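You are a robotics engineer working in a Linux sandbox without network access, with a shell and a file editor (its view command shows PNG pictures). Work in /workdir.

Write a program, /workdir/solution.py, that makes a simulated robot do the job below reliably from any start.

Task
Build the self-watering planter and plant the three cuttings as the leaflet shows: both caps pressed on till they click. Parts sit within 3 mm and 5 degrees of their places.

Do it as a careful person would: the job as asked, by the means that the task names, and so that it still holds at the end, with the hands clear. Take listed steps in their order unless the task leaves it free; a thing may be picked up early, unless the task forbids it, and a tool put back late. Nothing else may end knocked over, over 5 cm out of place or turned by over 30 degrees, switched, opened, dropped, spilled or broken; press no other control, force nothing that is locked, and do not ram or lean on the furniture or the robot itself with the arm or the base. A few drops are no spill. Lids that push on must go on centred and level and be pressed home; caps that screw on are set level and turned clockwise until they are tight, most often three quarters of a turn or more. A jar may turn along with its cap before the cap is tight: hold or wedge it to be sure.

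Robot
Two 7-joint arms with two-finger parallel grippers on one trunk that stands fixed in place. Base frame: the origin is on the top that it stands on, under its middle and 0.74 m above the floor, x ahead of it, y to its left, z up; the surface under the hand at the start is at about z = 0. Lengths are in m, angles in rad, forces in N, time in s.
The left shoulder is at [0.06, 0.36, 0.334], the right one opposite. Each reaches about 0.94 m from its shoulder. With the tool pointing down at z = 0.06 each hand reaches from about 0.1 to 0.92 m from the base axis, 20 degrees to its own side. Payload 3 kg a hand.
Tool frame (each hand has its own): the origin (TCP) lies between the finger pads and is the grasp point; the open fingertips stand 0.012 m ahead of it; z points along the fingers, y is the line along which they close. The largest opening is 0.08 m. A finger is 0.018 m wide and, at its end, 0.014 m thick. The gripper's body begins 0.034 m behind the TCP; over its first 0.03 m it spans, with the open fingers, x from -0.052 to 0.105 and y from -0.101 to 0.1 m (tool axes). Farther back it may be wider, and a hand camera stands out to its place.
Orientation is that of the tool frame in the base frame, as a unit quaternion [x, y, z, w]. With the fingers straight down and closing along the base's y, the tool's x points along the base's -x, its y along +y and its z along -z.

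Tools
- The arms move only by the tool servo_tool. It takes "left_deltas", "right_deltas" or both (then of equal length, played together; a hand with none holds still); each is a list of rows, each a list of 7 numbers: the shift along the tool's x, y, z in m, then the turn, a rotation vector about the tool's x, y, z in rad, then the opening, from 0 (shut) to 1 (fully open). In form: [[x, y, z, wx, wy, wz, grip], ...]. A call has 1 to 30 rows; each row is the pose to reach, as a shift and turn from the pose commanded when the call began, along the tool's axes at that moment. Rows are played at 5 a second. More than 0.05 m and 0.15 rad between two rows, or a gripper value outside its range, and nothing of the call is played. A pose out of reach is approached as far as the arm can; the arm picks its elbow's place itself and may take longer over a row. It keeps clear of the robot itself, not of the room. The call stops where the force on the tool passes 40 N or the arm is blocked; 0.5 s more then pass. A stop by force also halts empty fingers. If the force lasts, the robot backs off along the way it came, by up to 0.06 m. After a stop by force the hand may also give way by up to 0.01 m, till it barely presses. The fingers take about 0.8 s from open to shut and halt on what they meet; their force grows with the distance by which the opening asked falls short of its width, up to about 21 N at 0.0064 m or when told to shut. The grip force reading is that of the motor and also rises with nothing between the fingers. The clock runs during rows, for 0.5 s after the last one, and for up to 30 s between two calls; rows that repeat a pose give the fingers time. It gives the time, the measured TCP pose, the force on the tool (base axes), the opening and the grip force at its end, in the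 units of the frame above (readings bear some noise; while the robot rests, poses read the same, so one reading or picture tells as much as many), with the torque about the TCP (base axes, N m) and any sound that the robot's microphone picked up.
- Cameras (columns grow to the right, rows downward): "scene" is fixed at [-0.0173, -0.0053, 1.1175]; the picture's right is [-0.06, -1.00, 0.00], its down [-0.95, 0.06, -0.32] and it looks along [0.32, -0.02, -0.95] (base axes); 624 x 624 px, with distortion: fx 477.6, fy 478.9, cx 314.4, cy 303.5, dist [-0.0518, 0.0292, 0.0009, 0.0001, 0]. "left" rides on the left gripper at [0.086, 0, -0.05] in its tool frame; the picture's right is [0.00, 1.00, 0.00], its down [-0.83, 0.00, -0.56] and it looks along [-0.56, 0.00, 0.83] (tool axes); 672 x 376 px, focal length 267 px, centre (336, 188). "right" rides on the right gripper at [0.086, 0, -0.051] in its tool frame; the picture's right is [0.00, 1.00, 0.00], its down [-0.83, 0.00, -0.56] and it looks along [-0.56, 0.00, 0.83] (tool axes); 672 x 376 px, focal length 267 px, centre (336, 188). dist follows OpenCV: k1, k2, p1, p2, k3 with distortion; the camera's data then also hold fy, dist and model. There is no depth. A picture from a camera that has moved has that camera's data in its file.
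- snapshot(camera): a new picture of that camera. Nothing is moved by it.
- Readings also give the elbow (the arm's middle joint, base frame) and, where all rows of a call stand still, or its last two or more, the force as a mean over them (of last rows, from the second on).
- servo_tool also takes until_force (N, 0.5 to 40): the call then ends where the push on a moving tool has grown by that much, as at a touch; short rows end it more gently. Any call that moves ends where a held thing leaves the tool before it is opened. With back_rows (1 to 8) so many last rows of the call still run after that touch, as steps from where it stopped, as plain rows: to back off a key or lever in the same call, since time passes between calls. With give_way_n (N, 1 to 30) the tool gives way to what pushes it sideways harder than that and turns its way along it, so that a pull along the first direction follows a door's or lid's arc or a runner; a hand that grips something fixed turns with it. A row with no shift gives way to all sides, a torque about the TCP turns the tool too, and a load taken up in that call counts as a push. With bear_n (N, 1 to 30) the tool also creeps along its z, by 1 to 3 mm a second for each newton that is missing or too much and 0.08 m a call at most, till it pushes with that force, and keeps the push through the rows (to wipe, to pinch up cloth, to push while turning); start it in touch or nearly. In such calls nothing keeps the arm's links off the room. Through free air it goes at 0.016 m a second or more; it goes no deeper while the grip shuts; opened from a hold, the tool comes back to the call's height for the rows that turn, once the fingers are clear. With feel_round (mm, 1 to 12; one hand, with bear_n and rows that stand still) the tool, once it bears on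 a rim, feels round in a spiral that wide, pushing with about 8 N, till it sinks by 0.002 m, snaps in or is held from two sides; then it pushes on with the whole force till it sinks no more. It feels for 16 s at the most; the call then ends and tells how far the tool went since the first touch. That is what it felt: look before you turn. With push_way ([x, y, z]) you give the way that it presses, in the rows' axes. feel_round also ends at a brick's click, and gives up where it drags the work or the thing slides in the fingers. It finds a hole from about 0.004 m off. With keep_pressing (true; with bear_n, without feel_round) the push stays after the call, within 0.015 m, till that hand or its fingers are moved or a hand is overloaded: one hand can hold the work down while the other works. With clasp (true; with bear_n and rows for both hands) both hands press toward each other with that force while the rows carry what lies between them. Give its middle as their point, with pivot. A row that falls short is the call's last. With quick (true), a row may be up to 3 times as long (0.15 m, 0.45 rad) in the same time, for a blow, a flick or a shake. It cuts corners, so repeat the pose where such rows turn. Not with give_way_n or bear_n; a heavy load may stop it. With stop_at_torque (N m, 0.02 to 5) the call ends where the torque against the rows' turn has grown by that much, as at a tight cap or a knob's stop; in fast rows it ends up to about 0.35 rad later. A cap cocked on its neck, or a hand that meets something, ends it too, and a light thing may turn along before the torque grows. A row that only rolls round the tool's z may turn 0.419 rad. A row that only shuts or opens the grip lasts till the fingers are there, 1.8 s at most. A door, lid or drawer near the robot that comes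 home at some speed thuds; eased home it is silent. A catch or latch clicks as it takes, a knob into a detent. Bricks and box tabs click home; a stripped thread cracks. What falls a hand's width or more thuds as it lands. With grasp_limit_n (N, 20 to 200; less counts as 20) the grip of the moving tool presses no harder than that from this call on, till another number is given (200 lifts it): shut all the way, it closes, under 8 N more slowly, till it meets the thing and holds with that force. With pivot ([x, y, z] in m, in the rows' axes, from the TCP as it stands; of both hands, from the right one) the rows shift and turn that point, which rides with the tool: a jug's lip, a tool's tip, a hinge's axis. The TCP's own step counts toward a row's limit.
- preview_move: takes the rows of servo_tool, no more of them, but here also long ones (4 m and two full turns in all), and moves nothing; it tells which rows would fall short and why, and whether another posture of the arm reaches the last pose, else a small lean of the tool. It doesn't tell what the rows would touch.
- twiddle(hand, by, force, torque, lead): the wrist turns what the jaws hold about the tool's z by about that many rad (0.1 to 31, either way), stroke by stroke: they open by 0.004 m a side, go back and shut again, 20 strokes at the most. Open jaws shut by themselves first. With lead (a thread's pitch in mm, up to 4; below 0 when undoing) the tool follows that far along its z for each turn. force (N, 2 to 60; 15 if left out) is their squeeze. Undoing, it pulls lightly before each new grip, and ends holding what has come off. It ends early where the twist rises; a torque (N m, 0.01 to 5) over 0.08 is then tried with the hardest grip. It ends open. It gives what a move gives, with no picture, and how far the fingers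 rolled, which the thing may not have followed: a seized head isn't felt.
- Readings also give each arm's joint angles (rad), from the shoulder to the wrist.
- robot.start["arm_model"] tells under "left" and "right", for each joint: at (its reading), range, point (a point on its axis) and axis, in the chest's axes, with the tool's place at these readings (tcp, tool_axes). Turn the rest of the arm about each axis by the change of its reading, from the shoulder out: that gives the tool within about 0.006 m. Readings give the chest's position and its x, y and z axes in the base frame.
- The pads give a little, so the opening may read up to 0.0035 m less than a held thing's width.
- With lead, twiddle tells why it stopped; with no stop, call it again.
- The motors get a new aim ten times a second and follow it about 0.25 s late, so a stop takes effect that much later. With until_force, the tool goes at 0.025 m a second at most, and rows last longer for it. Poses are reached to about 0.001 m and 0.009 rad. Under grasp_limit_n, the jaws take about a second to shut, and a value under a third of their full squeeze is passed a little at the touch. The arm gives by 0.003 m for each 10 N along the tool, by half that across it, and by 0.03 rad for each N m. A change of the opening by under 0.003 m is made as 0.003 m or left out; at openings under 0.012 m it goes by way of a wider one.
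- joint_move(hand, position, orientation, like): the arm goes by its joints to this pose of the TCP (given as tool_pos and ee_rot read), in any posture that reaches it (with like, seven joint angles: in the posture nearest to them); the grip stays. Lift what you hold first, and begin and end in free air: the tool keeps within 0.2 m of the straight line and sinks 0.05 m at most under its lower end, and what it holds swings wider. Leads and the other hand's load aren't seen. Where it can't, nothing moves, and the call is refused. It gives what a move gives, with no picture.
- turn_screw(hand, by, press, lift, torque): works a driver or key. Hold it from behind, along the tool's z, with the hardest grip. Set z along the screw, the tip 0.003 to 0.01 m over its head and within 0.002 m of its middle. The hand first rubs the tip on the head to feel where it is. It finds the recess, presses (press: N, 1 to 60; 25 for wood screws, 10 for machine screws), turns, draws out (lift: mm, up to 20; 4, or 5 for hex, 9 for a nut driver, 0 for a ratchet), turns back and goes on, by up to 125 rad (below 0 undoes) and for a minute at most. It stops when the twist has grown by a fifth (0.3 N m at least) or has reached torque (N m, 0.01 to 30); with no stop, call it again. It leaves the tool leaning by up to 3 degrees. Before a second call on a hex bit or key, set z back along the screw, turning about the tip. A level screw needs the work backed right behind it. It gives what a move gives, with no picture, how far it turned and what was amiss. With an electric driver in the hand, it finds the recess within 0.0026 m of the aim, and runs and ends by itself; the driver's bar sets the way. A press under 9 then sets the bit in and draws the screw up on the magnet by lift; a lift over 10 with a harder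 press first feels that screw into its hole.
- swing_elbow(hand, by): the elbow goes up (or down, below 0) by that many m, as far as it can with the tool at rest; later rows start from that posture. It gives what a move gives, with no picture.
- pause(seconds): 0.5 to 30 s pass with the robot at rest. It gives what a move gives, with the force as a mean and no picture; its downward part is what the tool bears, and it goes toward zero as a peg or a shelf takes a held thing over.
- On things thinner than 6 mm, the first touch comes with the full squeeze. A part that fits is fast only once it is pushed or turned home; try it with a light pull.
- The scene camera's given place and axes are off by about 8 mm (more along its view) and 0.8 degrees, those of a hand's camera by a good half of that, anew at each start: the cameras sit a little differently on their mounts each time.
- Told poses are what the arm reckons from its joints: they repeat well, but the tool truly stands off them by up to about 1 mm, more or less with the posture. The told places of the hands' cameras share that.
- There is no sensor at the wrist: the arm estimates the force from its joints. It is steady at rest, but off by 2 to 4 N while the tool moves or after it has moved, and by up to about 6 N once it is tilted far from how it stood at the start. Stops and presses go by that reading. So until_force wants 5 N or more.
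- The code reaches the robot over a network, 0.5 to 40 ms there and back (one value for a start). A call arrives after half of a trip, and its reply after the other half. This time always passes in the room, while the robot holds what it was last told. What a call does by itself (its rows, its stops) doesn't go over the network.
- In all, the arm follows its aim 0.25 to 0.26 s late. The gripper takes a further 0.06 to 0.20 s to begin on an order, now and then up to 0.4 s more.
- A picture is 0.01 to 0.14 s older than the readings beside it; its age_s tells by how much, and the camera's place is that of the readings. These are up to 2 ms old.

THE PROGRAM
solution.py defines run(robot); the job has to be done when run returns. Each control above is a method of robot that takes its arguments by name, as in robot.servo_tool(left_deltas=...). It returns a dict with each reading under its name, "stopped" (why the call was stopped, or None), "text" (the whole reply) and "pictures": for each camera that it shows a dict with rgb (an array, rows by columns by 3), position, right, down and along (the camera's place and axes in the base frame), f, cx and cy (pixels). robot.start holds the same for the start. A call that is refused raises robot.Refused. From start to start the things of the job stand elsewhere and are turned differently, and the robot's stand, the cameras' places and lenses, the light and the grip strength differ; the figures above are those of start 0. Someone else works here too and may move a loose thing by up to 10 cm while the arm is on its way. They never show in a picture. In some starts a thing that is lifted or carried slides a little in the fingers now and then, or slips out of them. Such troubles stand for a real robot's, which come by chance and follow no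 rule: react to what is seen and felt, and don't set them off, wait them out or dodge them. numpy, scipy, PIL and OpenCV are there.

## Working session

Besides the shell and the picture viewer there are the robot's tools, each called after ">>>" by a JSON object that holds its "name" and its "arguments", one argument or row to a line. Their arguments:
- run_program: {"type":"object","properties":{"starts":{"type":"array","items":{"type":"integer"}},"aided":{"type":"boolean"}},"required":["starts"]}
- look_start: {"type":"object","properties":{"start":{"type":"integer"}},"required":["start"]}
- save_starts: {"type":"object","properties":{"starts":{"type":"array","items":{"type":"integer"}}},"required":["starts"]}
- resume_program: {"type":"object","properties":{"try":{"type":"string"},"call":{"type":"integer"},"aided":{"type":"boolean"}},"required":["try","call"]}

Start 0 reads:
time_s: 0.0
left_tool_pos: [0.506, 0.2298, 0.2903]
left_ee_rot: [0.0, 1.0, 0.0, 0.0]
left_force: [0.0, 0.0, 0.0]
left_wrist_torque: [0.0, 0.0, 0.0]
left_gripper_width: 0.08
left_finger_force: 0.2
left_joint angles: [0.18, -0.199, 0.101, 2.407, 0.024, 0.932, 0.265]
left_elbow: [0.077, 0.349, 0.66]
right_tool_pos: [0.5297, -0.2628, 0.3724]
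right_ee_rot: [0.0, 1.0, 0.0, 0.0]
right_force: [0.0, 0.0, 0.0]
right_wrist_torque: [0.0, 0.0, 0.0]
right_gripper_width: 0.08
right_finger_force: 0.0
right_joint angles: [0.103, -0.232, 0.094, 2.222, 0.023, 1.154, 0.185]
right_elbow: [0.0663, -0.352, 0.66]
chest position: [0.0001, -0.0001, 0.3339]
chest axes: [[1.0, -0.0002, 0.0], [0.0002, 1.0, 0.0], [0.0, 0.0, 1.0]]
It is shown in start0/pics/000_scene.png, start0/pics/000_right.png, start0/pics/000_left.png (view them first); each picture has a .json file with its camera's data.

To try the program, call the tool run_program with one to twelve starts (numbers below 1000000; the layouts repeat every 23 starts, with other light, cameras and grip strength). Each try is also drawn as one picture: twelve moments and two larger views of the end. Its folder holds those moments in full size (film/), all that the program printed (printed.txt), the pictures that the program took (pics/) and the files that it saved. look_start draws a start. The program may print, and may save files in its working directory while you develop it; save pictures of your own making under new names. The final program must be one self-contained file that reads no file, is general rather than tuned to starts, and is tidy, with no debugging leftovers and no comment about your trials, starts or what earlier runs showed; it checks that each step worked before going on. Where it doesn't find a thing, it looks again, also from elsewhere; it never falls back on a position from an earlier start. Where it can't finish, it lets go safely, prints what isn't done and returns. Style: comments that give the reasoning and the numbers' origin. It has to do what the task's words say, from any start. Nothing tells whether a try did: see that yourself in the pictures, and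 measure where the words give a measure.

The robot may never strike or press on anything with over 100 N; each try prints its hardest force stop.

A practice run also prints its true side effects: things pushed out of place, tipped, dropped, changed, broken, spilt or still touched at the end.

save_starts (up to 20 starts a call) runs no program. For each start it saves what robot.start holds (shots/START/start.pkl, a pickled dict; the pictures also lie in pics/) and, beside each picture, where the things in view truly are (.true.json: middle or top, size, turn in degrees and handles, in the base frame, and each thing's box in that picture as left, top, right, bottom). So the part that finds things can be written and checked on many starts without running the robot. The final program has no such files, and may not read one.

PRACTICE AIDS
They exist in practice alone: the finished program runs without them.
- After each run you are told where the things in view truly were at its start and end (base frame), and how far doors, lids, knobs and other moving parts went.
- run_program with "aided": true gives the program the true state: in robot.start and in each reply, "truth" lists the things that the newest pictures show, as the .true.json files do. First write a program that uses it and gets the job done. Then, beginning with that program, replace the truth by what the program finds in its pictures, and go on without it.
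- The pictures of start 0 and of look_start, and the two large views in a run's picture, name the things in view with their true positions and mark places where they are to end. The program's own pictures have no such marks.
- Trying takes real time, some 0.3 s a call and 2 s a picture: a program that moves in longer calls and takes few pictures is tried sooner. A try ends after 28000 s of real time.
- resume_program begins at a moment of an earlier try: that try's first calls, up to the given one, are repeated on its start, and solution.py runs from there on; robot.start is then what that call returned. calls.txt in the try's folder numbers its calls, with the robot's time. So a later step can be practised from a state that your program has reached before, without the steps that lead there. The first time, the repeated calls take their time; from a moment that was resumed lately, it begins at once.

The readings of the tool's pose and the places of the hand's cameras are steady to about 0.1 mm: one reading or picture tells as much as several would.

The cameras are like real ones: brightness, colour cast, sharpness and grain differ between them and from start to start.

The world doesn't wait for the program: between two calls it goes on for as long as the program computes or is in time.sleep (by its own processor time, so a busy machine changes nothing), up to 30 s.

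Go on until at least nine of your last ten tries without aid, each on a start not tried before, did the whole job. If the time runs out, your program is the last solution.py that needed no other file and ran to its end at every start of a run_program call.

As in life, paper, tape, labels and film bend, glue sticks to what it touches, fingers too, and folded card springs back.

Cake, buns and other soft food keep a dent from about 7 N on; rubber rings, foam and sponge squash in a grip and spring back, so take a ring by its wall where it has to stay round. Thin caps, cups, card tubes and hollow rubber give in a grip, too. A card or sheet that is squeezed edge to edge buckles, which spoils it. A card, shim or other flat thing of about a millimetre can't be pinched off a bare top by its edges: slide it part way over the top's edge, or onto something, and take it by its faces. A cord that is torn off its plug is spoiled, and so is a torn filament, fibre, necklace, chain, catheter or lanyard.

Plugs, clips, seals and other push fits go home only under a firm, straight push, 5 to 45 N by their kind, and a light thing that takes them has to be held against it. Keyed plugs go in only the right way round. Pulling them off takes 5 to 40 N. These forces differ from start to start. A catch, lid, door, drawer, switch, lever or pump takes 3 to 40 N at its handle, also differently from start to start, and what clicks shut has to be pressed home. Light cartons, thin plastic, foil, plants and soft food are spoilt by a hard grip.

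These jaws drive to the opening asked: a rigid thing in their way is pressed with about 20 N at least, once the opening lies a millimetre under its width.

```bash
cd /workdir; ls -laR . | head -50; cat start0/pics/*.json; nproc; free -g
```

```text
.:
total 16
drwxr-xr-x  4 agent agent 4096 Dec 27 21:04 .
drwxr-xr-x 22 root  root  4096 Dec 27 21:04 ..
drwxr-xr-x  2 agent agent 4096 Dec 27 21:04 pics
drwxr-xr-x  3 agent agent 4096 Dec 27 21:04 start0

./pics:
total 8
drwxr-xr-x 2 agent agent 4096 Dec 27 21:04 .
drwxr-xr-x 4 agent agent 4096 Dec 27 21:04 ..

./start0:
total 12
drwxr-xr-x 3 agent agent 4096 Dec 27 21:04 .
drwxr-xr-x 4 agent agent 4096 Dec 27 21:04 ..
drwxr-xr-x 2 agent agent 4096 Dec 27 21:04 pics

./start0/pics:
total 1140
drwxr-xr-x 2 agent agent   4096 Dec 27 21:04 .
drwxr-xr-x 3 agent agent   4096 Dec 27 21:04 ..
-rw-r--r-- 1 agent agent    193 Jan  1  1970 000_left.json
-rw-r--r-- 1 agent agent 370956 Jan  1  1970 000_left.png
-rw-r--r-- 1 agent agent    195 Jan  1  1970 000_right.json
-rw-r--r-- 1 agent agent 309383 Jan  1  1970 000_right.png
-rw-r--r-- 1 agent agent    279 Jan  1  1970 000_scene.json
-rw-r--r-- 1 agent agent 460064 Jan  1  1970 000_scene.png
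{"position": [0.42, 0.2298, 0.3407], "right": [-0.0004, 1.0, 0.0006], "down": [0.8255, 0.0001, 0.5644], "along": [0.5644, 0.0007, -0.8255], "f": 267.3, "cx": 336.0, "cy": 188.0, "age_s": 0.036}{"position": [0.444, -0.2632, 0.4235], "right": [0.0001, 1.0, 0.0002], "down": [0.8262, -0.0002, 0.5634], "along": [0.5634, 0.0002, -0.8262], "f": 267.3, "cx": 336.0, "cy": 188.0, "age_s": 0.026}{"position": [-0.0173, -0.0053, 1.1175], "right": [-0.0588, -0.9983, 0.0], "down": [-0.9465, 0.0557, -0.3178], "along": [0.3172, -0.0187, -0.9482], "f": 477.6, "cx": 314.4, "cy": 303.5, "fy": 478.9, "dist": [-0.0518, 0.0292, 0.0009, 0.0001, 0], "model": "radial", "age_s": 0.073}2
               total        used        free      shared  buff/cache   available
Mem:               3           0           3           0           0           3
Swap:              0           0           0
```

View /workdir/start0/pics/000_scene.png

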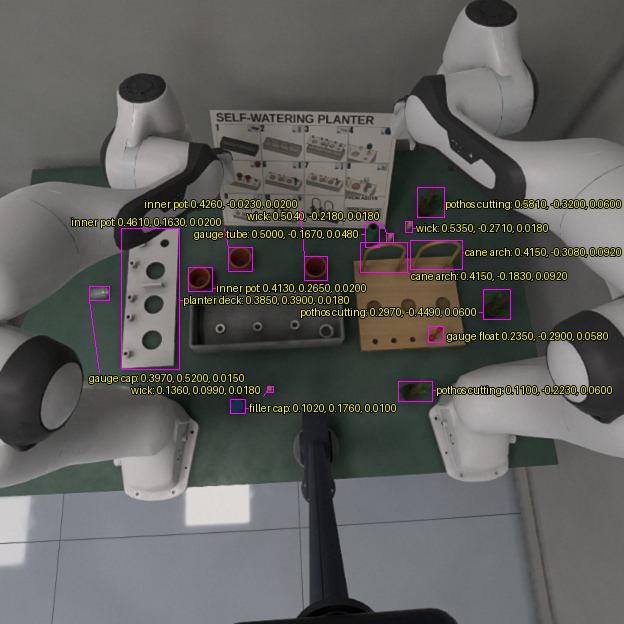

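View /workdir/start0/pics/000_right.png

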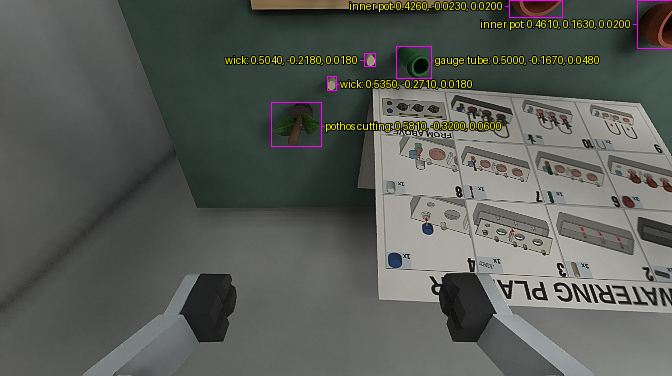

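View /workdir/start0/pics/000_left.png

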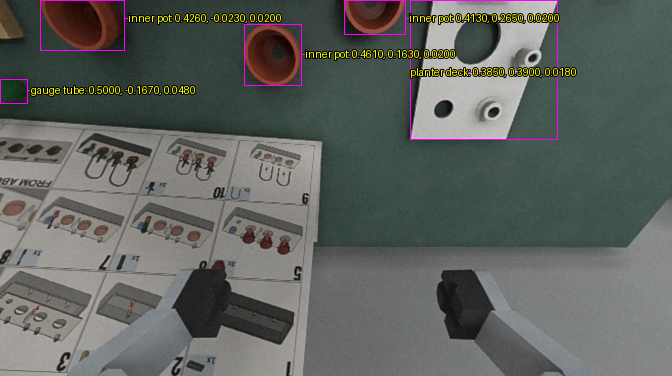

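>>> {"name": "save_starts", "arguments": {
  "starts": [0,1,2,3,4,5,6,7,8,9,10,11,12,13,14,15,16,17,18,19]
}}

```text
shots/0: start.pkl, pics/000_scene.true.json, pics/000_right.true.json, pics/000_left.true.json
shots/1: start.pkl, pics/000_scene.true.json, pics/000_right.true.json, pics/000_left.true.json
shots/2: start.pkl, pics/000_scene.true.json, pics/000_right.true.json, pics/000_left.true.json
shots/3: start.pkl, pics/000_scene.true.json, pics/000_right.true.json, pics/000_left.true.json
shots/4: start.pkl, pics/000_scene.true.json, pics/000_right.true.json, pics/000_left.true.json
shots/5: start.pkl, pics/000_scene.true.json, pics/000_right.true.json, pics/000_left.true.json
shots/6: start.pkl, pics/000_scene.true.json, pics/000_right.true.json, pics/000_left.true.json
shots/7: start.pkl, pics/000_scene.true.json, pics/000_right.true.json, pics/000_left.true.json
shots/8: start.pkl, pics/000_scene.true.json, pics/000_right.true.json, pics/000_left.true.json
shots/9: start.pkl, pics/000_scene.true.json, pics/000_right.true.json, pics/000_left.true.json
shots/10: start.pkl, pics/000_scene.true.json, pics/000_right.true.json, pics/000_left.true.json
shots/11: start.pkl, pics/000_scene.true.json, pics/000_right.true.json, pics/000_left.true.json
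shots/12: start.pkl, pics/000_scene.true.json, pics/000_right.true.json, pics/000_left.true.json
shots/13: start.pkl, pics/000_scene.true.json, pics/000_right.true.json, pics/000_left.true.json
shots/14: start.pkl, pics/000_scene.true.json, pics/000_right.true.json, pics/000_left.true.json
shots/15: start.pkl, pics/000_scene.true.json, pics/000_right.true.json, pics/000_left.true.json
shots/16: start.pkl, pics/000_scene.true.json, pics/000_right.true.json, pics/000_left.true.json
shots/17: start.pkl, pics/000_scene.true.json, pics/000_right.true.json, pics/000_left.true.json
shots/18: start.pkl, pics/000_scene.true.json, pics/000_right.true.json, pics/000_left.true.json
shots/19: start.pkl, pics/000_scene.true.json, pics/000_right.true.json, pics/000_left.true.json
```

>>> {"name": "look_start", "arguments": {
  "start": 1
}}

```text
time_s: 0.0
left_tool_pos: [0.3067, 0.434, 0.3311]
left_ee_rot: [0.0, 1.0, 0.0, 0.0]
left_force: [0.0, 0.0, 0.0]
left_wrist_torque: [0.0, 0.0, 0.0]
left_gripper_width: 0.08
left_finger_force: 0.1
left_joint angles: [0.11, -1.059, -0.353, 2.862, -0.316, 1.323, 0.012]
left_elbow: [-0.1728, 0.4138, 0.556]
right_tool_pos: [0.6421, 0.0215, 0.3216]
right_ee_rot: [0.0, 1.0, 0.0, 0.0]
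right_force: [0.0, 0.0, 0.0]
right_wrist_torque: [0.0, 0.0, 0.0]
right_gripper_width: 0.08
right_finger_force: 0.0
right_joint angles: [0.506, 0.478, 0.094, 1.429, -0.045, 1.237, 0.606]
right_elbow: [0.2469, -0.2469, 0.5769]
chest position: [0.0002, -0.0, 0.334]
chest axes: [[1.0, -0.0002, 0.0], [0.0002, 1.0, 0.0], [0.0, 0.0, 1.0]]
pictures: runs/002_start1/pics/000_scene.png, runs/002_start1/pics/000_right.png, runs/002_start1/pics/000_left.png
```

>>> {"name": "save_starts", "arguments": {
  "starts": [20,21,22,23,24,25,46,47]
}}

```text
shots/20: start.pkl, pics/000_scene.true.json, pics/000_right.true.json, pics/000_left.true.json
shots/21: start.pkl, pics/000_scene.true.json, pics/000_right.true.json, pics/000_left.true.json
shots/22: start.pkl, pics/000_scene.true.json, pics/000_right.true.json, pics/000_left.true.json
shots/23: start.pkl, pics/000_scene.true.json, pics/000_right.true.json, pics/000_left.true.json
shots/24: start.pkl, pics/000_scene.true.json, pics/000_right.true.json, pics/000_left.true.json
shots/25: start.pkl, pics/000_scene.true.json, pics/000_right.true.json, pics/000_left.true.json
shots/46: start.pkl, pics/000_scene.true.json, pics/000_right.true.json, pics/000_left.true.json
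shots/47: start.pkl, pics/000_scene.true.json, pics/000_right.true.json, pics/000_left.true.json
```

```bash
cd /workdir; ls shots/0 shots/0/pics; python3 -c "
import json,pickle
d=json.load(open('shots/0/pics/000_scene.true.json'))
print(type(d))
for x in (d if isinstance(d,list) else d.items()): print(x)
s=pickle.load(open('shots/0/start.pkl','rb'))
for k,v in s.items():
    if k!='pictures': print(k,v)
print({k:list(v.keys()) for k,v in s['pictures'].items()})
"; python3 -V; pip list 2>/dev/null
```

```text
shots/0:
pics
start.pkl

shots/0/pics:
000_left.json
000_left.png
000_left.true.json
000_right.json
000_right.png
000_right.true.json
000_scene.json
000_scene.png
000_scene.true.json
<class 'dict'>
('time_s', 0.0)
('things', [{'name': 'planter deck', 'centre': [0.385, 0.39, 0.018], 'size': [0.36, 0.125, 0.036], 'yaw': 0.0, 'tilt': 0, 'foot_top_z': [0.0, 0.036], 'box': [121, 228, 179, 369]}, {'name': 'wick', 'centre': [0.535, -0.271, 0.018], 'size': [0.012, 0.012, 0.036], 'yaw': -102.0, 'tilt': 0, 'foot_top_z': [0.0, 0.036], 'box': [405, 221, 412, 232]}, {'name': 'inner pot', 'centre': [0.413, 0.265, 0.02], 'size': [0.056, 0.056, 0.04], 'yaw': 162.0, 'tilt': 0, 'foot_top_z': [0.0, 0.04], 'box': [188, 267, 212, 291]}, {'name': 'pothos cutting', 'centre': [0.297, -0.449, 0.06], 'size': [0.074, 0.04, 0.12], 'yaw': -25.0, 'tilt': 0, 'foot_top_z': [0.0, 0.12], 'box': [483, 289, 510, 319]}, {'name': 'wick', 'centre': [0.136, 0.099, 0.018], 'size': [0.012, 0.012, 0.036], 'yaw': 10.0, 'tilt': 0, 'foot_top_z': [0.0, 0.036], 'box': [267, 386, 273, 392]}, {'name': 'inner pot', 'centre': [0.461, 0.163, 0.02], 'size': [0.056, 0.056, 0.04], 'yaw': -11.0, 'tilt': 0, 'foot_top_z': [0.0, 0.04], 'box': [228, 247, 252, 271]}, {'name': 'pothos cutting', 'centre': [0.11, -0.223, 0.06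], 'size': [0.074, 0.04, 0.12], 'yaw': 83.0, 'tilt': 0, 'foot_top_z': [0.0, 0.12], 'box': [398, 381, 432, 401]}, {'name': 'wick', 'centre': [0.504, -0.218, 0.018], 'size': [0.012, 0.012, 0.036], 'yaw': -107.0, 'tilt': 0, 'foot_top_z': [0.0, 0.036], 'box': [386, 233, 393, 242]}, {'name': 'inner pot', 'centre': [0.426, -0.023, 0.02], 'size': [0.056, 0.056, 0.04], 'yaw': 39.0, 'tilt': 0, 'foot_top_z': [0.0, 0.04], 'box': [304, 256, 327, 280]}, {'name': 'pothos cutting', 'centre': [0.581, -0.32, 0.06], 'size': [0.074, 0.04, 0.12], 'yaw': -90.0, 'tilt': 0, 'foot_top_z': [0.0, 0.12], 'box': [417, 187, 444, 217]}, {'name': 'gauge tube', 'centre': [0.5, -0.167, 0.048], 'size': [0.028, 0.028, 0.095], 'yaw': 111.0, 'tilt': 0, 'foot_top_z': [0.0, 0.095], 'box': [365, 222, 379, 247]}, {'name': 'gauge float', 'centre': [0.235, -0.29, 0.058], 'size': [0.014, 0.014, 0.105], 'yaw': -90.0, 'tilt': 0, 'foot_top_z': [0.005, 0.11], 'box': [428, 326, 443, 342]}, {'name': 'cane arch', 'centre': [0.415, -0.183, 0.092], 'size': [0.1, 0.008, 0.175], 'yaw': -90.0, 'tilt': 0, 'foot_top_z': [0.005, 0.18], 'box': [360, 242, 407, 272]}, {'name': 'cane arch', 'centre': [0.415, -0.308, 0.092], 'size': [0.1, 0.008, 0.175], 'yaw': -90.0, 'tilt': 0, 'foot_top_z': [0.005, 0.18], 'box': [410, 240, 462, 269]}, {'name': 'filler cap', 'centre': [0.102, 0.176, 0.01], 'size': [0.032, 0.032, 0.02], 'yaw': -109.0, 'tilt': 0, 'foot_top_z': [0.0, 0.02], 'box': [230, 399, 245, 413]}, {'name': 'gauge cap', 'centre': [0.397, 0.52, 0.015], 'size': [0.03, 0.03, 0.038], 'yaw': 97.0, 'tilt': 90, 'foot_top_z': [0.0, 0.03], 'box': [89, 286, 109, 300]}])
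stopped None
text time_s: 0.0
left_tool_pos: [0.506, 0.2298, 0.2903]
left_ee_rot: [0.0, 1.0, 0.0, 0.0]
left_force: [0.0, 0.0, 0.0]
left_wrist_torque: [0.0, 0.0, 0.0]
left_gripper_width: 0.08
left_finger_force: 0.2
left_joint angles: [0.18, -0.199, 0.101, 2.407, 0.024, 0.932, 0.265]
left_elbow: [0.077, 0.349, 0.66]
right_tool_pos: [0.5297, -0.2628, 0.3724]
right_ee_rot: [0.0, 1.0, 0.0, 0.0]
right_force: [0.0, 0.0, 0.0]
right_wrist_torque: [0.0, 0.0, 0.0]
right_gripper_width: 0.08
right_finger_force: 0.0
right_joint angles: [0.103, -0.232, 0.094, 2.222, 0.023, 1.154, 0.185]
right_elbow: [0.0663, -0.352, 0.66]
chest position: [0.0001, -0.0001, 0.3339]
chest axes: [[1.0, -0.0002, 0.0], [0.0002, 1.0, 0.0], [0.0, 0.0, 1.0]]
time_s 0.0
left_tool_pos [0.506, 0.2298, 0.2903]
left_ee_rot [0.0, 1.0, 0.0, 0.0]
left_force [0.0, 0.0, 0.0]
left_wrist_torque [0.0, 0.0, 0.0]
left_gripper_width 0.08
left_finger_force 0.2
left_joint angles [0.18, -0.199, 0.101, 2.407, 0.024, 0.932, 0.265]
left_elbow [0.077, 0.349, 0.66]
right_tool_pos [0.5297, -0.2628, 0.3724]
right_ee_rot [0.0, 1.0, 0.0, 0.0]
right_force [0.0, 0.0, 0.0]
right_wrist_torque [0.0, 0.0, 0.0]
right_gripper_width 0.08
right_finger_force 0.0
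right_joint angles [0.103, -0.232, 0.094, 2.222, 0.023, 1.154, 0.185]
right_elbow [0.0663, -0.352, 0.66]
chest position [0.0001, -0.0001, 0.3339]
chest axes [[1.0, -0.0002, 0.0], [0.0002, 1.0, 0.0], [0.0, 0.0, 1.0]]
arm_model {'left': {'at': [0.18029, -0.19809, 0.10088, 2.40716, 0.02461, 0.93131, 0.26477], 'range': [[-2.86234, 2.86234], [-1.72788, 1.72788], [-2.86234, 2.86234], [0.10472, 3.03687], [-2.86234, 2.86234], [-0.57596, 3.12414], [-3.64774, 2.07694]], 'point': [[0.06, 0.36, 0.0], [0.06, 0.36, 0.0], [-0.0012, 0.3712, 0.3099], [0.0765, 0.3486, 0.326], [0.4209, 0.2532, 0.1632], [0.4209, 0.2532, 0.1632], [0.5059, 0.2301, 0.0562]], 'axis': [[0.0, 0.0, -1.0], [0.1794, 0.9838, 0.0], [0.1937, -0.0353, -0.9804], [0.2756, 0.9611, 0.0198], [-0.7747, 0.2098, 0.5965], [0.2615, 0.9652, 0.0001], [-0.0005, 0.0, 1.0]], 'slides': [False, False, False, False, False, False, False], 'tcp': [0.506, 0.2301, -0.0438], 'tool_axes': [[-1.0, -0.0001, -0.0005], [-0.0001, 1.0, 0.0], [0.0005, 0.0, -1.0]]}, 'right': {'at': [0.10367, -0.23283, 0.0939, 2.22128, 0.02339, 1.15314, 0.1857], 'range': [[-2.86234, 2.86234], [-1.72788, 1.72788], [-2.86234, 2.86234], [0.10472, 3.03687], [-2.86234, 2.86234], [-0.57596, 3.12414], [-3.64774, 2.07694]], 'point': [[0.06, -0.36, 0.0], [0.06, -0.36, 0.0], [-0.0125, -0.3675, 0.3075], [0.0662, -0.3516, 0.3265], [0.4436, -0.2788, 0.2458], [0.4436, -0.2788, 0.2458], [0.53, -0.2627, 0.1387]], 'axis': [[0.0, 0.0, 1.0], [-0.1035, 0.9946, 0.0], [-0.2294, -0.0239, 0.973], [-0.1937, 0.9808, -0.0216], [0.898, 0.1684, -0.4064], [-0.1844, 0.9829, -0.0003], [-0.0008, -0.0005, -1.0]], 'slides': [False, False, False, False, False, False, False], 'tcp': [0.5299, -0.2627, 0.0387], 'tool_axes': [[-1.0, 0.0002, 0.0008], [0.0002, 1.0, -0.0005], [-0.0008, -0.0005, -1.0]]}}
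{'scene': ['position', 'right', 'down', 'along', 'f', 'cx', 'cy', 'fy', 'dist', 'model', 'age_s', 'rgb'], 'right': ['position', 'right', 'down', 'along', 'f', 'cx', 'cy', 'age_s', 'rgb'], 'left': ['position', 'right', 'down', 'along', 'f', 'cx', 'cy', 'age_s', 'rgb']}
Python 3.13.15
```

View /workdir/runs/002_start1/pics/000_scene.png

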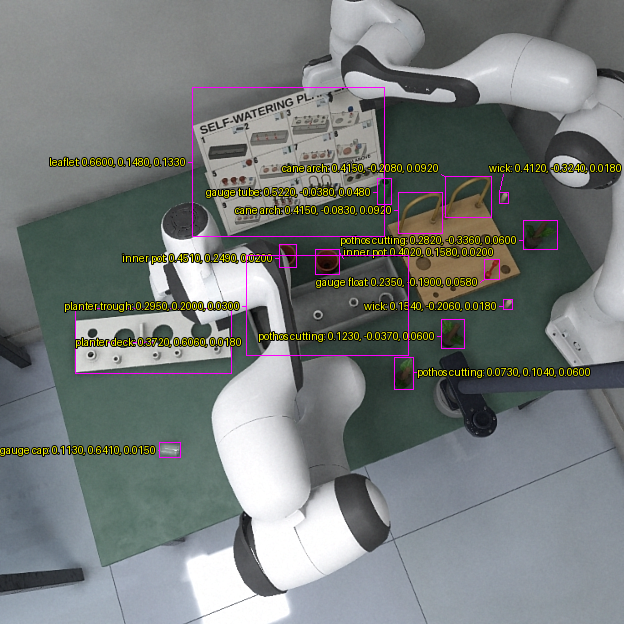

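```bash
cd /workdir; cat > tab.py <<'E'
import json,pickle,glob,numpy as np
def things(s):
    out=[]
    for c in ('scene','left','right'):
        for t in json.load(open(f'shots/{s}/pics/000_{c}.true.json'))['things']:
            if not any(o['name']==t['name'] and o.get('centre')==t.get('centre') for o in out): out.append(t)
    return out
if __name__=='__main__':
  names={}
  for s in list(range(26))+[46,47]:
    T=things(s)
    for t in T: names.setdefault(t['name'],[]).append((s,t))
  for n,L in names.items():
    print('==',n,len(L),{tuple(t['size']) for s,t in L},{t['tilt'] for s,t in L},{tuple(t['foot_top_z']) for s,t in L}, {k for s,t in L for k in t})
    print('  '+' '.join(f"{s}:({t['centre'][0]*1000:.0f},{t['centre'][1]*1000:.0f},{t['yaw']:.0f}{'T' if t['tilt'] else ''})" for s,t in L if s<26))
E
python3 tab.py
```

```text
== planter deck 28 {(0.36, 0.125, 0.036)} {0} {(0.0, 0.036)} {'yaw', 'box', 'name', 'tilt', 'foot_top_z', 'size', 'centre'}
  0:(385,390,0) 1:(372,606,75) 2:(400,496,0) 3:(370,185,-2) 4:(330,459,-178) 5:(395,382,-1) 6:(322,405,-1) 7:(379,400,4) 8:(471,332,177) 9:(267,208,5) 10:(296,505,171) 11:(420,405,2) 12:(543,412,72) 13:(316,409,7) 14:(323,431,-10) 15:(483,95,-172) 16:(417,424,-178) 17:(478,175,4) 18:(493,285,177) 19:(523,326,-179) 20:(343,468,2) 21:(398,198,2) 22:(368,509,-1) 23:(385,390,0) 24:(372,606,75) 25:(400,496,0)
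== wick 72 {(0.012, 0.012, 0.036)} {0, 40, 90} {(-0.002, 0.035), (0.0, 0.036), (-0.002, 0.013), (0.005, 0.041)} {'yaw', 'box', 'name', 'tilt', 'foot_top_z', 'size', 'centre'}
  0:(535,-271,-102) 0:(136,99,10) 0:(504,-218,-107) 1:(412,-324,98) 1:(154,-206,-5) 2:(132,-57,-101) 2:(539,-87,0) 2:(70,-228,77) 3:(459,-273,166) 3:(432,-141,103) 3:(157,-269,-14) 4:(518,-34,6) 4:(506,-90,-116) 4:(112,-235,138) 5:(395,17,106) 5:(181,147,-123) 5:(94,-215,-93) 6:(462,-2,-134) 6:(127,-231,-133) 6:(227,-393,75) 7:(145,-268,121) 8:(178,-315,18) 8:(472,-217,141) 9:(74,-91,-134) 9:(455,-544,55) 9:(101,-242,147) 10:(138,-114,-28) 10:(305,-299,81) 10:(486,-40,157) 11:(335,-448,-128) 11:(431,-25,76) 11:(400,-425,79) 12:(494,-190,94) 12:(511,-145,81) 12:(256,-195,103T) 13:(137,114,-69) 13:(189,-76,165) 13:(118,-246,-86) 14:(603,-277,158) 15:(441,-369,106) 15:(172,-424,84) 16:(134,103,107) 16:(388,-403,123) 16:(168,78,-36) 17:(495,-199,-27) 17:(528,-172,89) 18:(534,-333,56) 18:(154,-504,-170) 18:(190,-259,75) 19:(384,-504,26) 19:(186,-468,157) 19:(189,-9,-52) 20:(127,135,107) 20:(161,-21,-29) 20:(145,55,56) 21:(507,-342,92) 21:(122,-162,164) 22:(412,86,-64) 22:(331,-11,10T) 22:(330,-70,140) 23:(535,-271,-102) 23:(136,99,10) 23:(504,-218,-107) 24:(412,-324,98) 24:(154,-206,-5) 25:(132,-57,-101) 25:(539,-87,0) 25:(70,-228,77)
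== inner pot 82 {(0.056, 0.056, 0.04)} {0} {(0.0, 0.04)} {'yaw', 'box', 'name', 'tilt', 'foot_top_z', 'size', 'centre'}
  0:(413,265,162) 0:(461,163,-11) 0:(426,-23,39) 1:(412,361,152) 1:(451,249,153) 1:(402,158,-93) 2:(414,262,30) 2:(422,380,-178) 2:(489,81,-166) 3:(167,59,-14) 3:(443,-43,143) 3:(113,-129,-88) 4:(427,172,-59) 4:(412,322,-114) 4:(441,-2,10) 5:(115,176,-54) 5:(486,-4,147) 6:(167,227,21) 6:(435,65,71) 6:(419,208,44) 7:(488,137,20) 7:(488,11,-14) 7:(408,-15,176) 8:(416,120,-2) 8:(178,-53,-179) 8:(428,-155,-87) 9:(429,45,109) 9:(434,-54,-18) 9:(380,-207,85) 10:(411,363,9) 10:(436,253,113) 11:(175,42,-42) 11:(425,52,12) 11:(499,-85,171) 12:(413,135,47) 12:(449,44,-97) 12:(133,-33,-47) 13:(417,272,60) 13:(459,142,-114) 13:(471,7,131) 14:(455,263,178) 14:(416,124,-166) 14:(466,31,-51) 15:(453,-43,106) 15:(242,39,30) 15:(472,-299,166) 16:(423,244,128) 16:(503,-112,158) 16:(490,60,135) 17:(138,0,-128) 17:(420,-162,-7) 17:(110,-160,-131) 18:(404,132,87) 18:(455,29,50) 18:(443,-88,55) 19:(169,73,-121) 19:(429,-134,47) 19:(441,123,-118) 20:(416,275,0) 20:(132,206,81) 20:(413,118,57) 21:(486,45,18) 21:(436,-63,-170) 21:(467,-235,-91) 22:(460,357,175) 22:(447,269,-39) 22:(464,172,59) 23:(413,265,162) 23:(461,163,-11) 23:(426,-23,39) 24:(412,361,152) 24:(451,249,153) 24:(402,158,-93) 25:(414,262,30) 25:(422,380,-178) 25:(489,81,-166)
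== pothos cutting 80 {(0.074, 0.04, 0.12)} {0} {(0.0, 0.12), (0.005, 0.125)} {'yaw', 'box', 'name', 'tilt', 'foot_top_z', 'size', 'centre'}
  0:(297,-449,-25) 0:(110,-223,83) 0:(581,-320,-90) 1:(282,-336,37) 1:(73,104,121) 1:(123,-37,-175) 2:(128,163,-4) 2:(321,-146,-5) 2:(534,-259,145) 3:(445,-642,14) 3:(509,-451,-9) 4:(529,-255,-166) 4:(117,90,156) 4:(480,-334,173) 5:(497,-102,-60) 5:(358,-420,-168) 5:(526,-319,-129) 6:(171,56,156) 6:(180,-81,-84) 6:(548,-354,30) 7:(318,-153,-22) 7:(96,-147,-2) 7:(248,-376,114) 8:(504,-385,-121) 8:(321,-346,-5) 8:(276,-528,-169) 9:(449,-445,91) 9:(323,-624,-57) 10:(453,108,175) 10:(163,98,-27) 10:(539,-292,-4) 11:(57,-211,-64) 11:(584,-313,101) 11:(322,-330,10) 12:(513,-381,-124) 12:(442,-117,-61) 12:(310,-491,133) 13:(321,-161,-20) 13:(87,-149,136) 13:(520,-189,87) 14:(524,-218,-110) 14:(416,-64,-179) 15:(230,-740,-142) 15:(122,-644,59) 15:(501,-728,10) 16:(507,-367,-110) 16:(566,-237,99) 16:(338,-461,163) 17:(537,-500,146) 17:(327,-635,171) 17:(485,-327,29) 18:(114,-144,-138) 18:(321,-346,-5) 18:(534,-405,139) 19:(467,-55,-6) 19:(499,-354,-105) 19:(159,-224,-31) 20:(499,94,101) 20:(526,-135,114) 20:(300,-341,29) 21:(126,-68,63) 21:(393,-234,-88) 21:(213,-552,99) 22:(594,-87,-25) 22:(198,-271,-78) 22:(147,-7,125) 23:(297,-449,-25) 23:(110,-223,83) 23:(581,-320,-90) 24:(282,-336,37) 24:(73,104,121) 24:(123,-37,-175) 25:(128,163,-4) 25:(321,-146,-5) 25:(534,-259,145)
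== gauge tube 26 {(0.028, 0.028, 0.095)} {0} {(0.0, 0.095)} {'yaw', 'box', 'name', 'tilt', 'foot_top_z', 'size', 'centre'}
  0:(500,-167,111) 1:(522,-38,-124) 2:(98,42,172) 3:(201,-135,-95) 4:(119,-109,-178) 5:(275,-382,-100) 6:(173,-411,65) 7:(504,-219,123) 8:(86,-183,-6) 10:(428,50,154) 11:(505,-230,-138) 12:(153,-248,-10) 13:(304,-416,53) 14:(425,-385,71) 15:(129,-508,40) 16:(151,-231,-94) 18:(330,-520,-32) 19:(116,-486,122) 20:(56,-159,121) 21:(92,-210,-108) 22:(69,-111,-108) 23:(500,-167,111) 24:(522,-38,-124) 25:(98,42,172)
== gauge float 27 {(0.014, 0.014, 0.105)} {0} {(0.005, 0.11)} {'yaw', 'box', 'name', 'tilt', 'foot_top_z', 'size', 'centre'}
  0:(235,-290,-90) 1:(235,-190,-90) 2:(235,-190,-90) 4:(235,-290,-90) 5:(235,-290,-90) 6:(235,-290,-90) 7:(227,-279,-92) 8:(235,-390,-90) 9:(185,-490,-90) 10:(197,-181,-92) 11:(235,-290,-90) 12:(235,-390,-90) 13:(235,-290,-90) 14:(241,-277,-90) 15:(256,-586,-86) 16:(225,-275,-90) 17:(235,-490,-90) 18:(235,-390,-90) 19:(240,-382,-91) 20:(235,-190,-90) 21:(249,-487,-87) 22:(237,-210,-90) 23:(235,-290,-90) 24:(235,-190,-90) 25:(235,-190,-90)
== cane arch 56 {(0.1, 0.008, 0.175)} {0} {(0.005, 0.18)} {'yaw', 'box', 'name', 'tilt', 'foot_top_z', 'size', 'centre'}
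  0:(415,-183,-90) 0:(415,-308,-90) 1:(415,-83,-90) 1:(415,-208,-90) 2:(415,-82,-90) 2:(415,-207,-90) 3:(415,-382,-90) 3:(415,-507,-90) 4:(415,-183,-90) 4:(415,-308,-90) 5:(415,-182,-90) 5:(415,-307,-90) 6:(415,-182,-90) 6:(415,-307,-90) 7:(411,-178,-92) 7:(407,-303,-92) 8:(415,-282,-90) 8:(415,-407,-90) 9:(365,-382,-90) 9:(365,-507,-90) 10:(380,-80,-92) 10:(376,-205,-92) 11:(415,-183,-90) 11:(415,-308,-90) 12:(415,-283,-90) 12:(415,-408,-90) 13:(415,-182,-90) 13:(415,-307,-90) 14:(421,-169,-90) 14:(421,-294,-90) 15:(429,-467,-86) 15:(437,-591,-86) 16:(406,-169,-90) 16:(405,-294,-90) 17:(415,-382,-90) 17:(415,-507,-90) 18:(415,-282,-90) 18:(415,-407,-90) 19:(421,-277,-91) 19:(420,-402,-91) 20:(415,-83,-90) 20:(415,-208,-90) 21:(423,-370,-87) 21:(430,-495,-87) 22:(417,-103,-90) 22:(417,-228,-90) 23:(415,-183,-90) 23:(415,-308,-90) 24:(415,-83,-90) 24:(415,-208,-90) 25:(415,-83,-90) 25:(415,-208,-90)
== filler cap 23 {(0.032, 0.032, 0.02)} {0} {(0.0, 0.02)} {'yaw', 'box', 'name', 'tilt', 'foot_top_z', 'size', 'centre'}
  0:(102,176,-109) 2:(339,637,-70) 3:(282,373,20) 4:(96,238,150) 7:(147,100,-101) 8:(187,187,-135) 9:(201,336,166) 10:(150,670,90) 11:(411,257,14) 12:(201,420,136) 13:(335,572,-152) 14:(284,630,-115) 15:(244,326,179) 16:(203,406,5) 17:(409,291,36) 18:(160,434,169) 19:(68,142,-124) 20:(328,582,28) 21:(113,196,134) 22:(377,681,25) 23:(102,176,-109) 25:(339,637,-70)
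== gauge cap 25 {(0.03, 0.03, 0.038)} {90} {(0.0, 0.03)} {'yaw', 'box', 'name', 'tilt', 'foot_top_z', 'size', 'centre'}
  0:(397,520,97T) 1:(113,641,63T) 2:(190,631,144T) 3:(507,305,-46T) 4:(358,584,128T) 5:(435,175,-147T) 6:(325,618,-125T) 7:(421,562,-108T) 9:(282,336,128T) 10:(372,640,-134T) 11:(324,558,155T) 12:(188,124,59T) 13:(75,171,-71T) 14:(193,591,-20T) 15:(134,124,111T) 16:(152,239,122T) 17:(136,168,60T) 18:(337,401,-161T) 19:(265,420,165T) 20:(210,590,-133T) 21:(280,391,112T) 22:(318,724,105T) 24:(113,641,63T)
== leaflet 16 {(0.42, 0.193, 0.265)} {0} {(0.0, 0.265)} {'yaw', 'box', 'name', 'tilt', 'foot_top_z', 'size', 'centre'}
  1:(660,148,-90) 3:(639,-195,-92) 5:(663,49,-90) 6:(634,20,-97) 7:(654,57,-90) 8:(665,-30,-91) 9:(599,-188,-89) 10:(651,123,-93) 14:(647,73,-90) 17:(661,-176,-89) 21:(638,-119,-90) 23:(650,-8,-95) 24:(660,148,-90) 25:(652,174,-88)
== planter trough 3 {(0.36, 0.125, 0.06)} {0} {(0.0, 0.06)} {'yaw', 'box', 'name', 'tilt', 'foot_top_z', 'size', 'centre'}
  1:(295,200,-90) 14:(295,100,-90)
== parts board 10 {(0.25, 0.23, 0.03)} {0} {(0.0, 0.03)} {'yaw', 'box', 'name', 'tilt', 'foot_top_z', 'size', 'centre'}
  3:(330,-445,-90) 5:(330,-245,-90) 7:(324,-237,-92) 8:(330,-345,-90) 9:(280,-445,-90) 14:(336,-232,-90) 15:(348,-535,-86) 17:(330,-445,-90) 24:(330,-145,-90)
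```

```bash
cd /workdir; python3 -c "
import cv2,numpy as np,pickle
ims=[cv2.imread(f'shots/{s}/pics/000_scene.png') for s in range(24)]
print([i.shape for i in ims])
ims=[cv2.resize(i,(480,480),interpolation=cv2.INTER_AREA) for i in ims]
for s,i in enumerate(ims): cv2.putText(i,str(s),(5,25),0,0.8,(0,255,255),2)
for k in range(2):
  cv2.imwrite(f'/tmp/m{k}.jpg',np.vstack([np.hstack(ims[k*12+r*4:k*12+r*4+4]) for r in range(3)]))
for s in range(26):
  d=pickle.load(open(f'shots/{s}/start.pkl','rb'));p=d['pictures']['scene']
  print(s,np.round(p['position'],2),np.round(p['along'],2),p['f'],p['rgb'].shape,d['pictures']['left']['f'],d['pictures']['left'].get('dist'),np.round(d['left_tool_pos'],2),np.round(d['right_tool_pos'],2),d['arm_model']['left']['point'][0],d['chest position'][2])
"; python3 -c "import scipy,cv2,numpy;print(scipy.__version__,cv2.__version__,numpy.__version__)"; python3 -c "import matplotlib"; python3 -c "import mujoco"; which gcc
```

```text
[(624, 624, 3), (624, 624, 3), (624, 624, 3), (624, 624, 3), (624, 624, 3), (624, 624, 3), (624, 624, 3), (624, 624, 3), (624, 624, 3), (624, 624, 3), (624, 624, 3), (624, 624, 3), (624, 624, 3), (624, 624, 3), (624, 624, 3), (624, 624, 3), (624, 624, 3), (624, 624, 3), (624, 624, 3), (624, 624, 3), (624, 624, 3), (624, 624, 3), (624, 624, 3), (624, 624, 3)]
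0 [-0.02 -0.01  1.12] [ 0.32 -0.02 -0.95] 477.6 (624, 624, 3) 267.3 None [0.51 0.23 0.29] [ 0.53 -0.26  0.37] [0.06, 0.36, 0.0] 0.3339
1 [-0.19  0.42  1.51] [ 0.32 -0.12 -0.94] 671.2 (624, 624, 3) 267.3 None [0.31 0.43 0.33] [0.64 0.02 0.32] [0.06, 0.36, 0.0] 0.334
2 [-0.04 -0.11  1.14] [ 0.31  0.22 -0.93] 585.7 (624, 624, 3) 267.3 None [0.41 0.51 0.38] [ 0.61 -0.01  0.31] [0.06, 0.36, 0.0] 0.334
3 [-0.09 -0.02  0.88] [ 0.46 -0.1  -0.88] 281.6 (624, 624, 3) 267.3 None [ 0.53 -0.08  0.3 ] [ 0.4  -0.47  0.31] [0.06, 0.36, 0.0] 0.3341
4 [ 0.02 -0.01  1.12] [ 0.28  0.07 -0.96] 532.2 (624, 624, 3) 267.3 None [0.51 0.28 0.29] [ 0.52 -0.1   0.34] [0.06, 0.36, 0.0] 0.334
5 [0.09 0.06 1.16] [ 0.23 -0.06 -0.97] 654.0 (624, 624, 3) 267.3 None [0.59 0.17 0.28] [ 0.46 -0.32  0.3 ] [0.06, 0.36, 0.0] 0.3338
6 [-0.09  0.01  0.88] [ 0.45  0.04 -0.89] 255.3 (624, 624, 3) 267.3 None [0.49 0.37 0.31] [ 0.48 -0.06  0.38] [0.06, 0.36, 0.0] 0.3339
7 [-0.1   0.01  0.88] [ 0.42  0.04 -0.91] 259.6 (624, 624, 3) 267.3 None [0.6  0.31 0.28] [ 0.54 -0.15  0.3 ] [0.06, 0.36, 0.0] 0.3341
8 [-0.02  0.05  1.15] [ 0.31 -0.12 -0.94] 607.2 (624, 624, 3) 267.3 None [0.57 0.07 0.35] [ 0.55 -0.38  0.29] [0.06, 0.36, 0.0] 0.334
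9 [-0.06  0.01  1.11] [ 0.31 -0.12 -0.94] 572.7 (624, 624, 3) 267.3 None [ 0.58 -0.04  0.32] [ 0.38 -0.55  0.3 ] [0.06, 0.36, 0.0] 0.3339
10 [0.06 0.38 1.15] [ 0.25 -0.2  -0.95] 504.4 (624, 624, 3) 267.3 None [0.42 0.47 0.3 ] [ 0.66 -0.02  0.36] [0.06, 0.36, 0.0] 0.3339
11 [0.04 0.04 1.21] [ 0.11 -0.02 -0.99] 514.6 (624, 624, 3) 267.3 None [0.56 0.24 0.33] [ 0.58 -0.17  0.32] [0.06, 0.36, 0.0] 0.3341
12 [-0.09 -0.    0.88] [ 0.45 -0.   -0.89] 324.6 (624, 624, 3) 267.3 None [0.66 0.15 0.29] [ 0.49 -0.43  0.34] [0.06, 0.36, 0.0] 0.334
13 [ 0.06 -0.14  1.13] [ 0.2   0.14 -0.97] 646.4 (624, 624, 3) 267.3 None [0.49 0.16 0.34] [ 0.57 -0.18  0.37] [0.06, 0.36, 0.0] 0.3339
14 [-0.11  1.15  1.06] [ 0.19 -0.69 -0.7 ] 797.7 (624, 624, 3) 267.3 None [0.49 0.3  0.37] [ 0.54 -0.15  0.29] [0.06, 0.36, 0.0] 0.334
15 [-0.39 -0.89  0.58] [ 0.72  0.52 -0.47] 503.7 (624, 624, 3) 267.3 None [ 0.56 -0.05  0.28] [ 0.35 -0.53  0.34] [0.06, 0.36, 0.0] 0.3339
16 [-0.09 -0.    0.89] [ 0.53 -0.02 -0.85] 326.4 (624, 624, 3) 267.3 None [0.55 0.11 0.33] [ 0.46 -0.32  0.37] [0.06, 0.36, 0.0] 0.3339
17 [0.08 0.01 1.1 ] [ 0.27 -0.16 -0.95] 593.4 (624, 624, 3) 267.3 None [ 0.54 -0.    0.36] [ 0.41 -0.52  0.38] [0.06, 0.36, 0.0] 0.334
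18 [ 0.06 -0.03  1.16] [ 0.15 -0.02 -0.99] 553.5 (624, 624, 3) 267.3 None [0.57 0.1  0.27] [ 0.56 -0.35  0.3 ] [0.06, 0.36, 0.0] 0.3339
19 [ 0.09 -0.02  1.13] [ 0.15 -0.01 -0.99] 562.9 (624, 624, 3) 267.3 None [0.6  0.21 0.33] [ 0.51 -0.3   0.29] [0.06, 0.36, 0.0] 0.3342
20 [0.06 0.08 1.15] [ 0.22  0.01 -0.97] 534.4 (624, 624, 3) 267.3 None [0.5  0.45 0.32] [ 0.48 -0.02  0.33] [0.06, 0.36, 0.0] 0.334
21 [-0.01  0.03  1.14] [ 0.23 -0.11 -0.97] 580.0 (624, 624, 3) 267.3 None [0.53 0.06 0.3 ] [ 0.47 -0.38  0.28] [0.06, 0.36, 0.0] 0.3342
22 [-0.11 -0.22  1.  ] [ 0.4   0.34 -0.85] 643.8 (624, 624, 3) 267.3 None [0.41 0.38 0.36] [0.63 0.02 0.33] [0.06, 0.36, 0.0] 0.334
23 [ 0.02 -0.02  1.13] [ 0.29  0.01 -0.96] 520.9 (624, 624, 3) 267.3 None [0.67 0.18 0.37] [ 0.5  -0.29  0.37] [0.06, 0.36, 0.0] 0.3341
24 [-0.17  0.22  1.17] [ 0.35 -0.01 -0.94] 481.2 (624, 624, 3) 267.3 None [0.33 0.5  0.34] [0.56 0.03 0.28] [0.06, 0.36, 0.0] 0.3341
25 [-0.13  0.07  1.16] [ 0.32  0.03 -0.95] 592.2 (624, 624, 3) 267.3 None [0.44 0.5  0.38] [0.48 0.04 0.29] [0.06, 0.36, 0.0] 0.3341
1.16.1 4.12.0 2.3.5Traceback (most recent call last):
  File "<string>", line 1, in <module>
    import matplotlib
ModuleNotFoundError: No module named 'matplotlib'
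which: no gcc in (/usr/local/sbin:/usr/local/bin:/usr/sbin:/usr/bin:/sbin:/bin)
```

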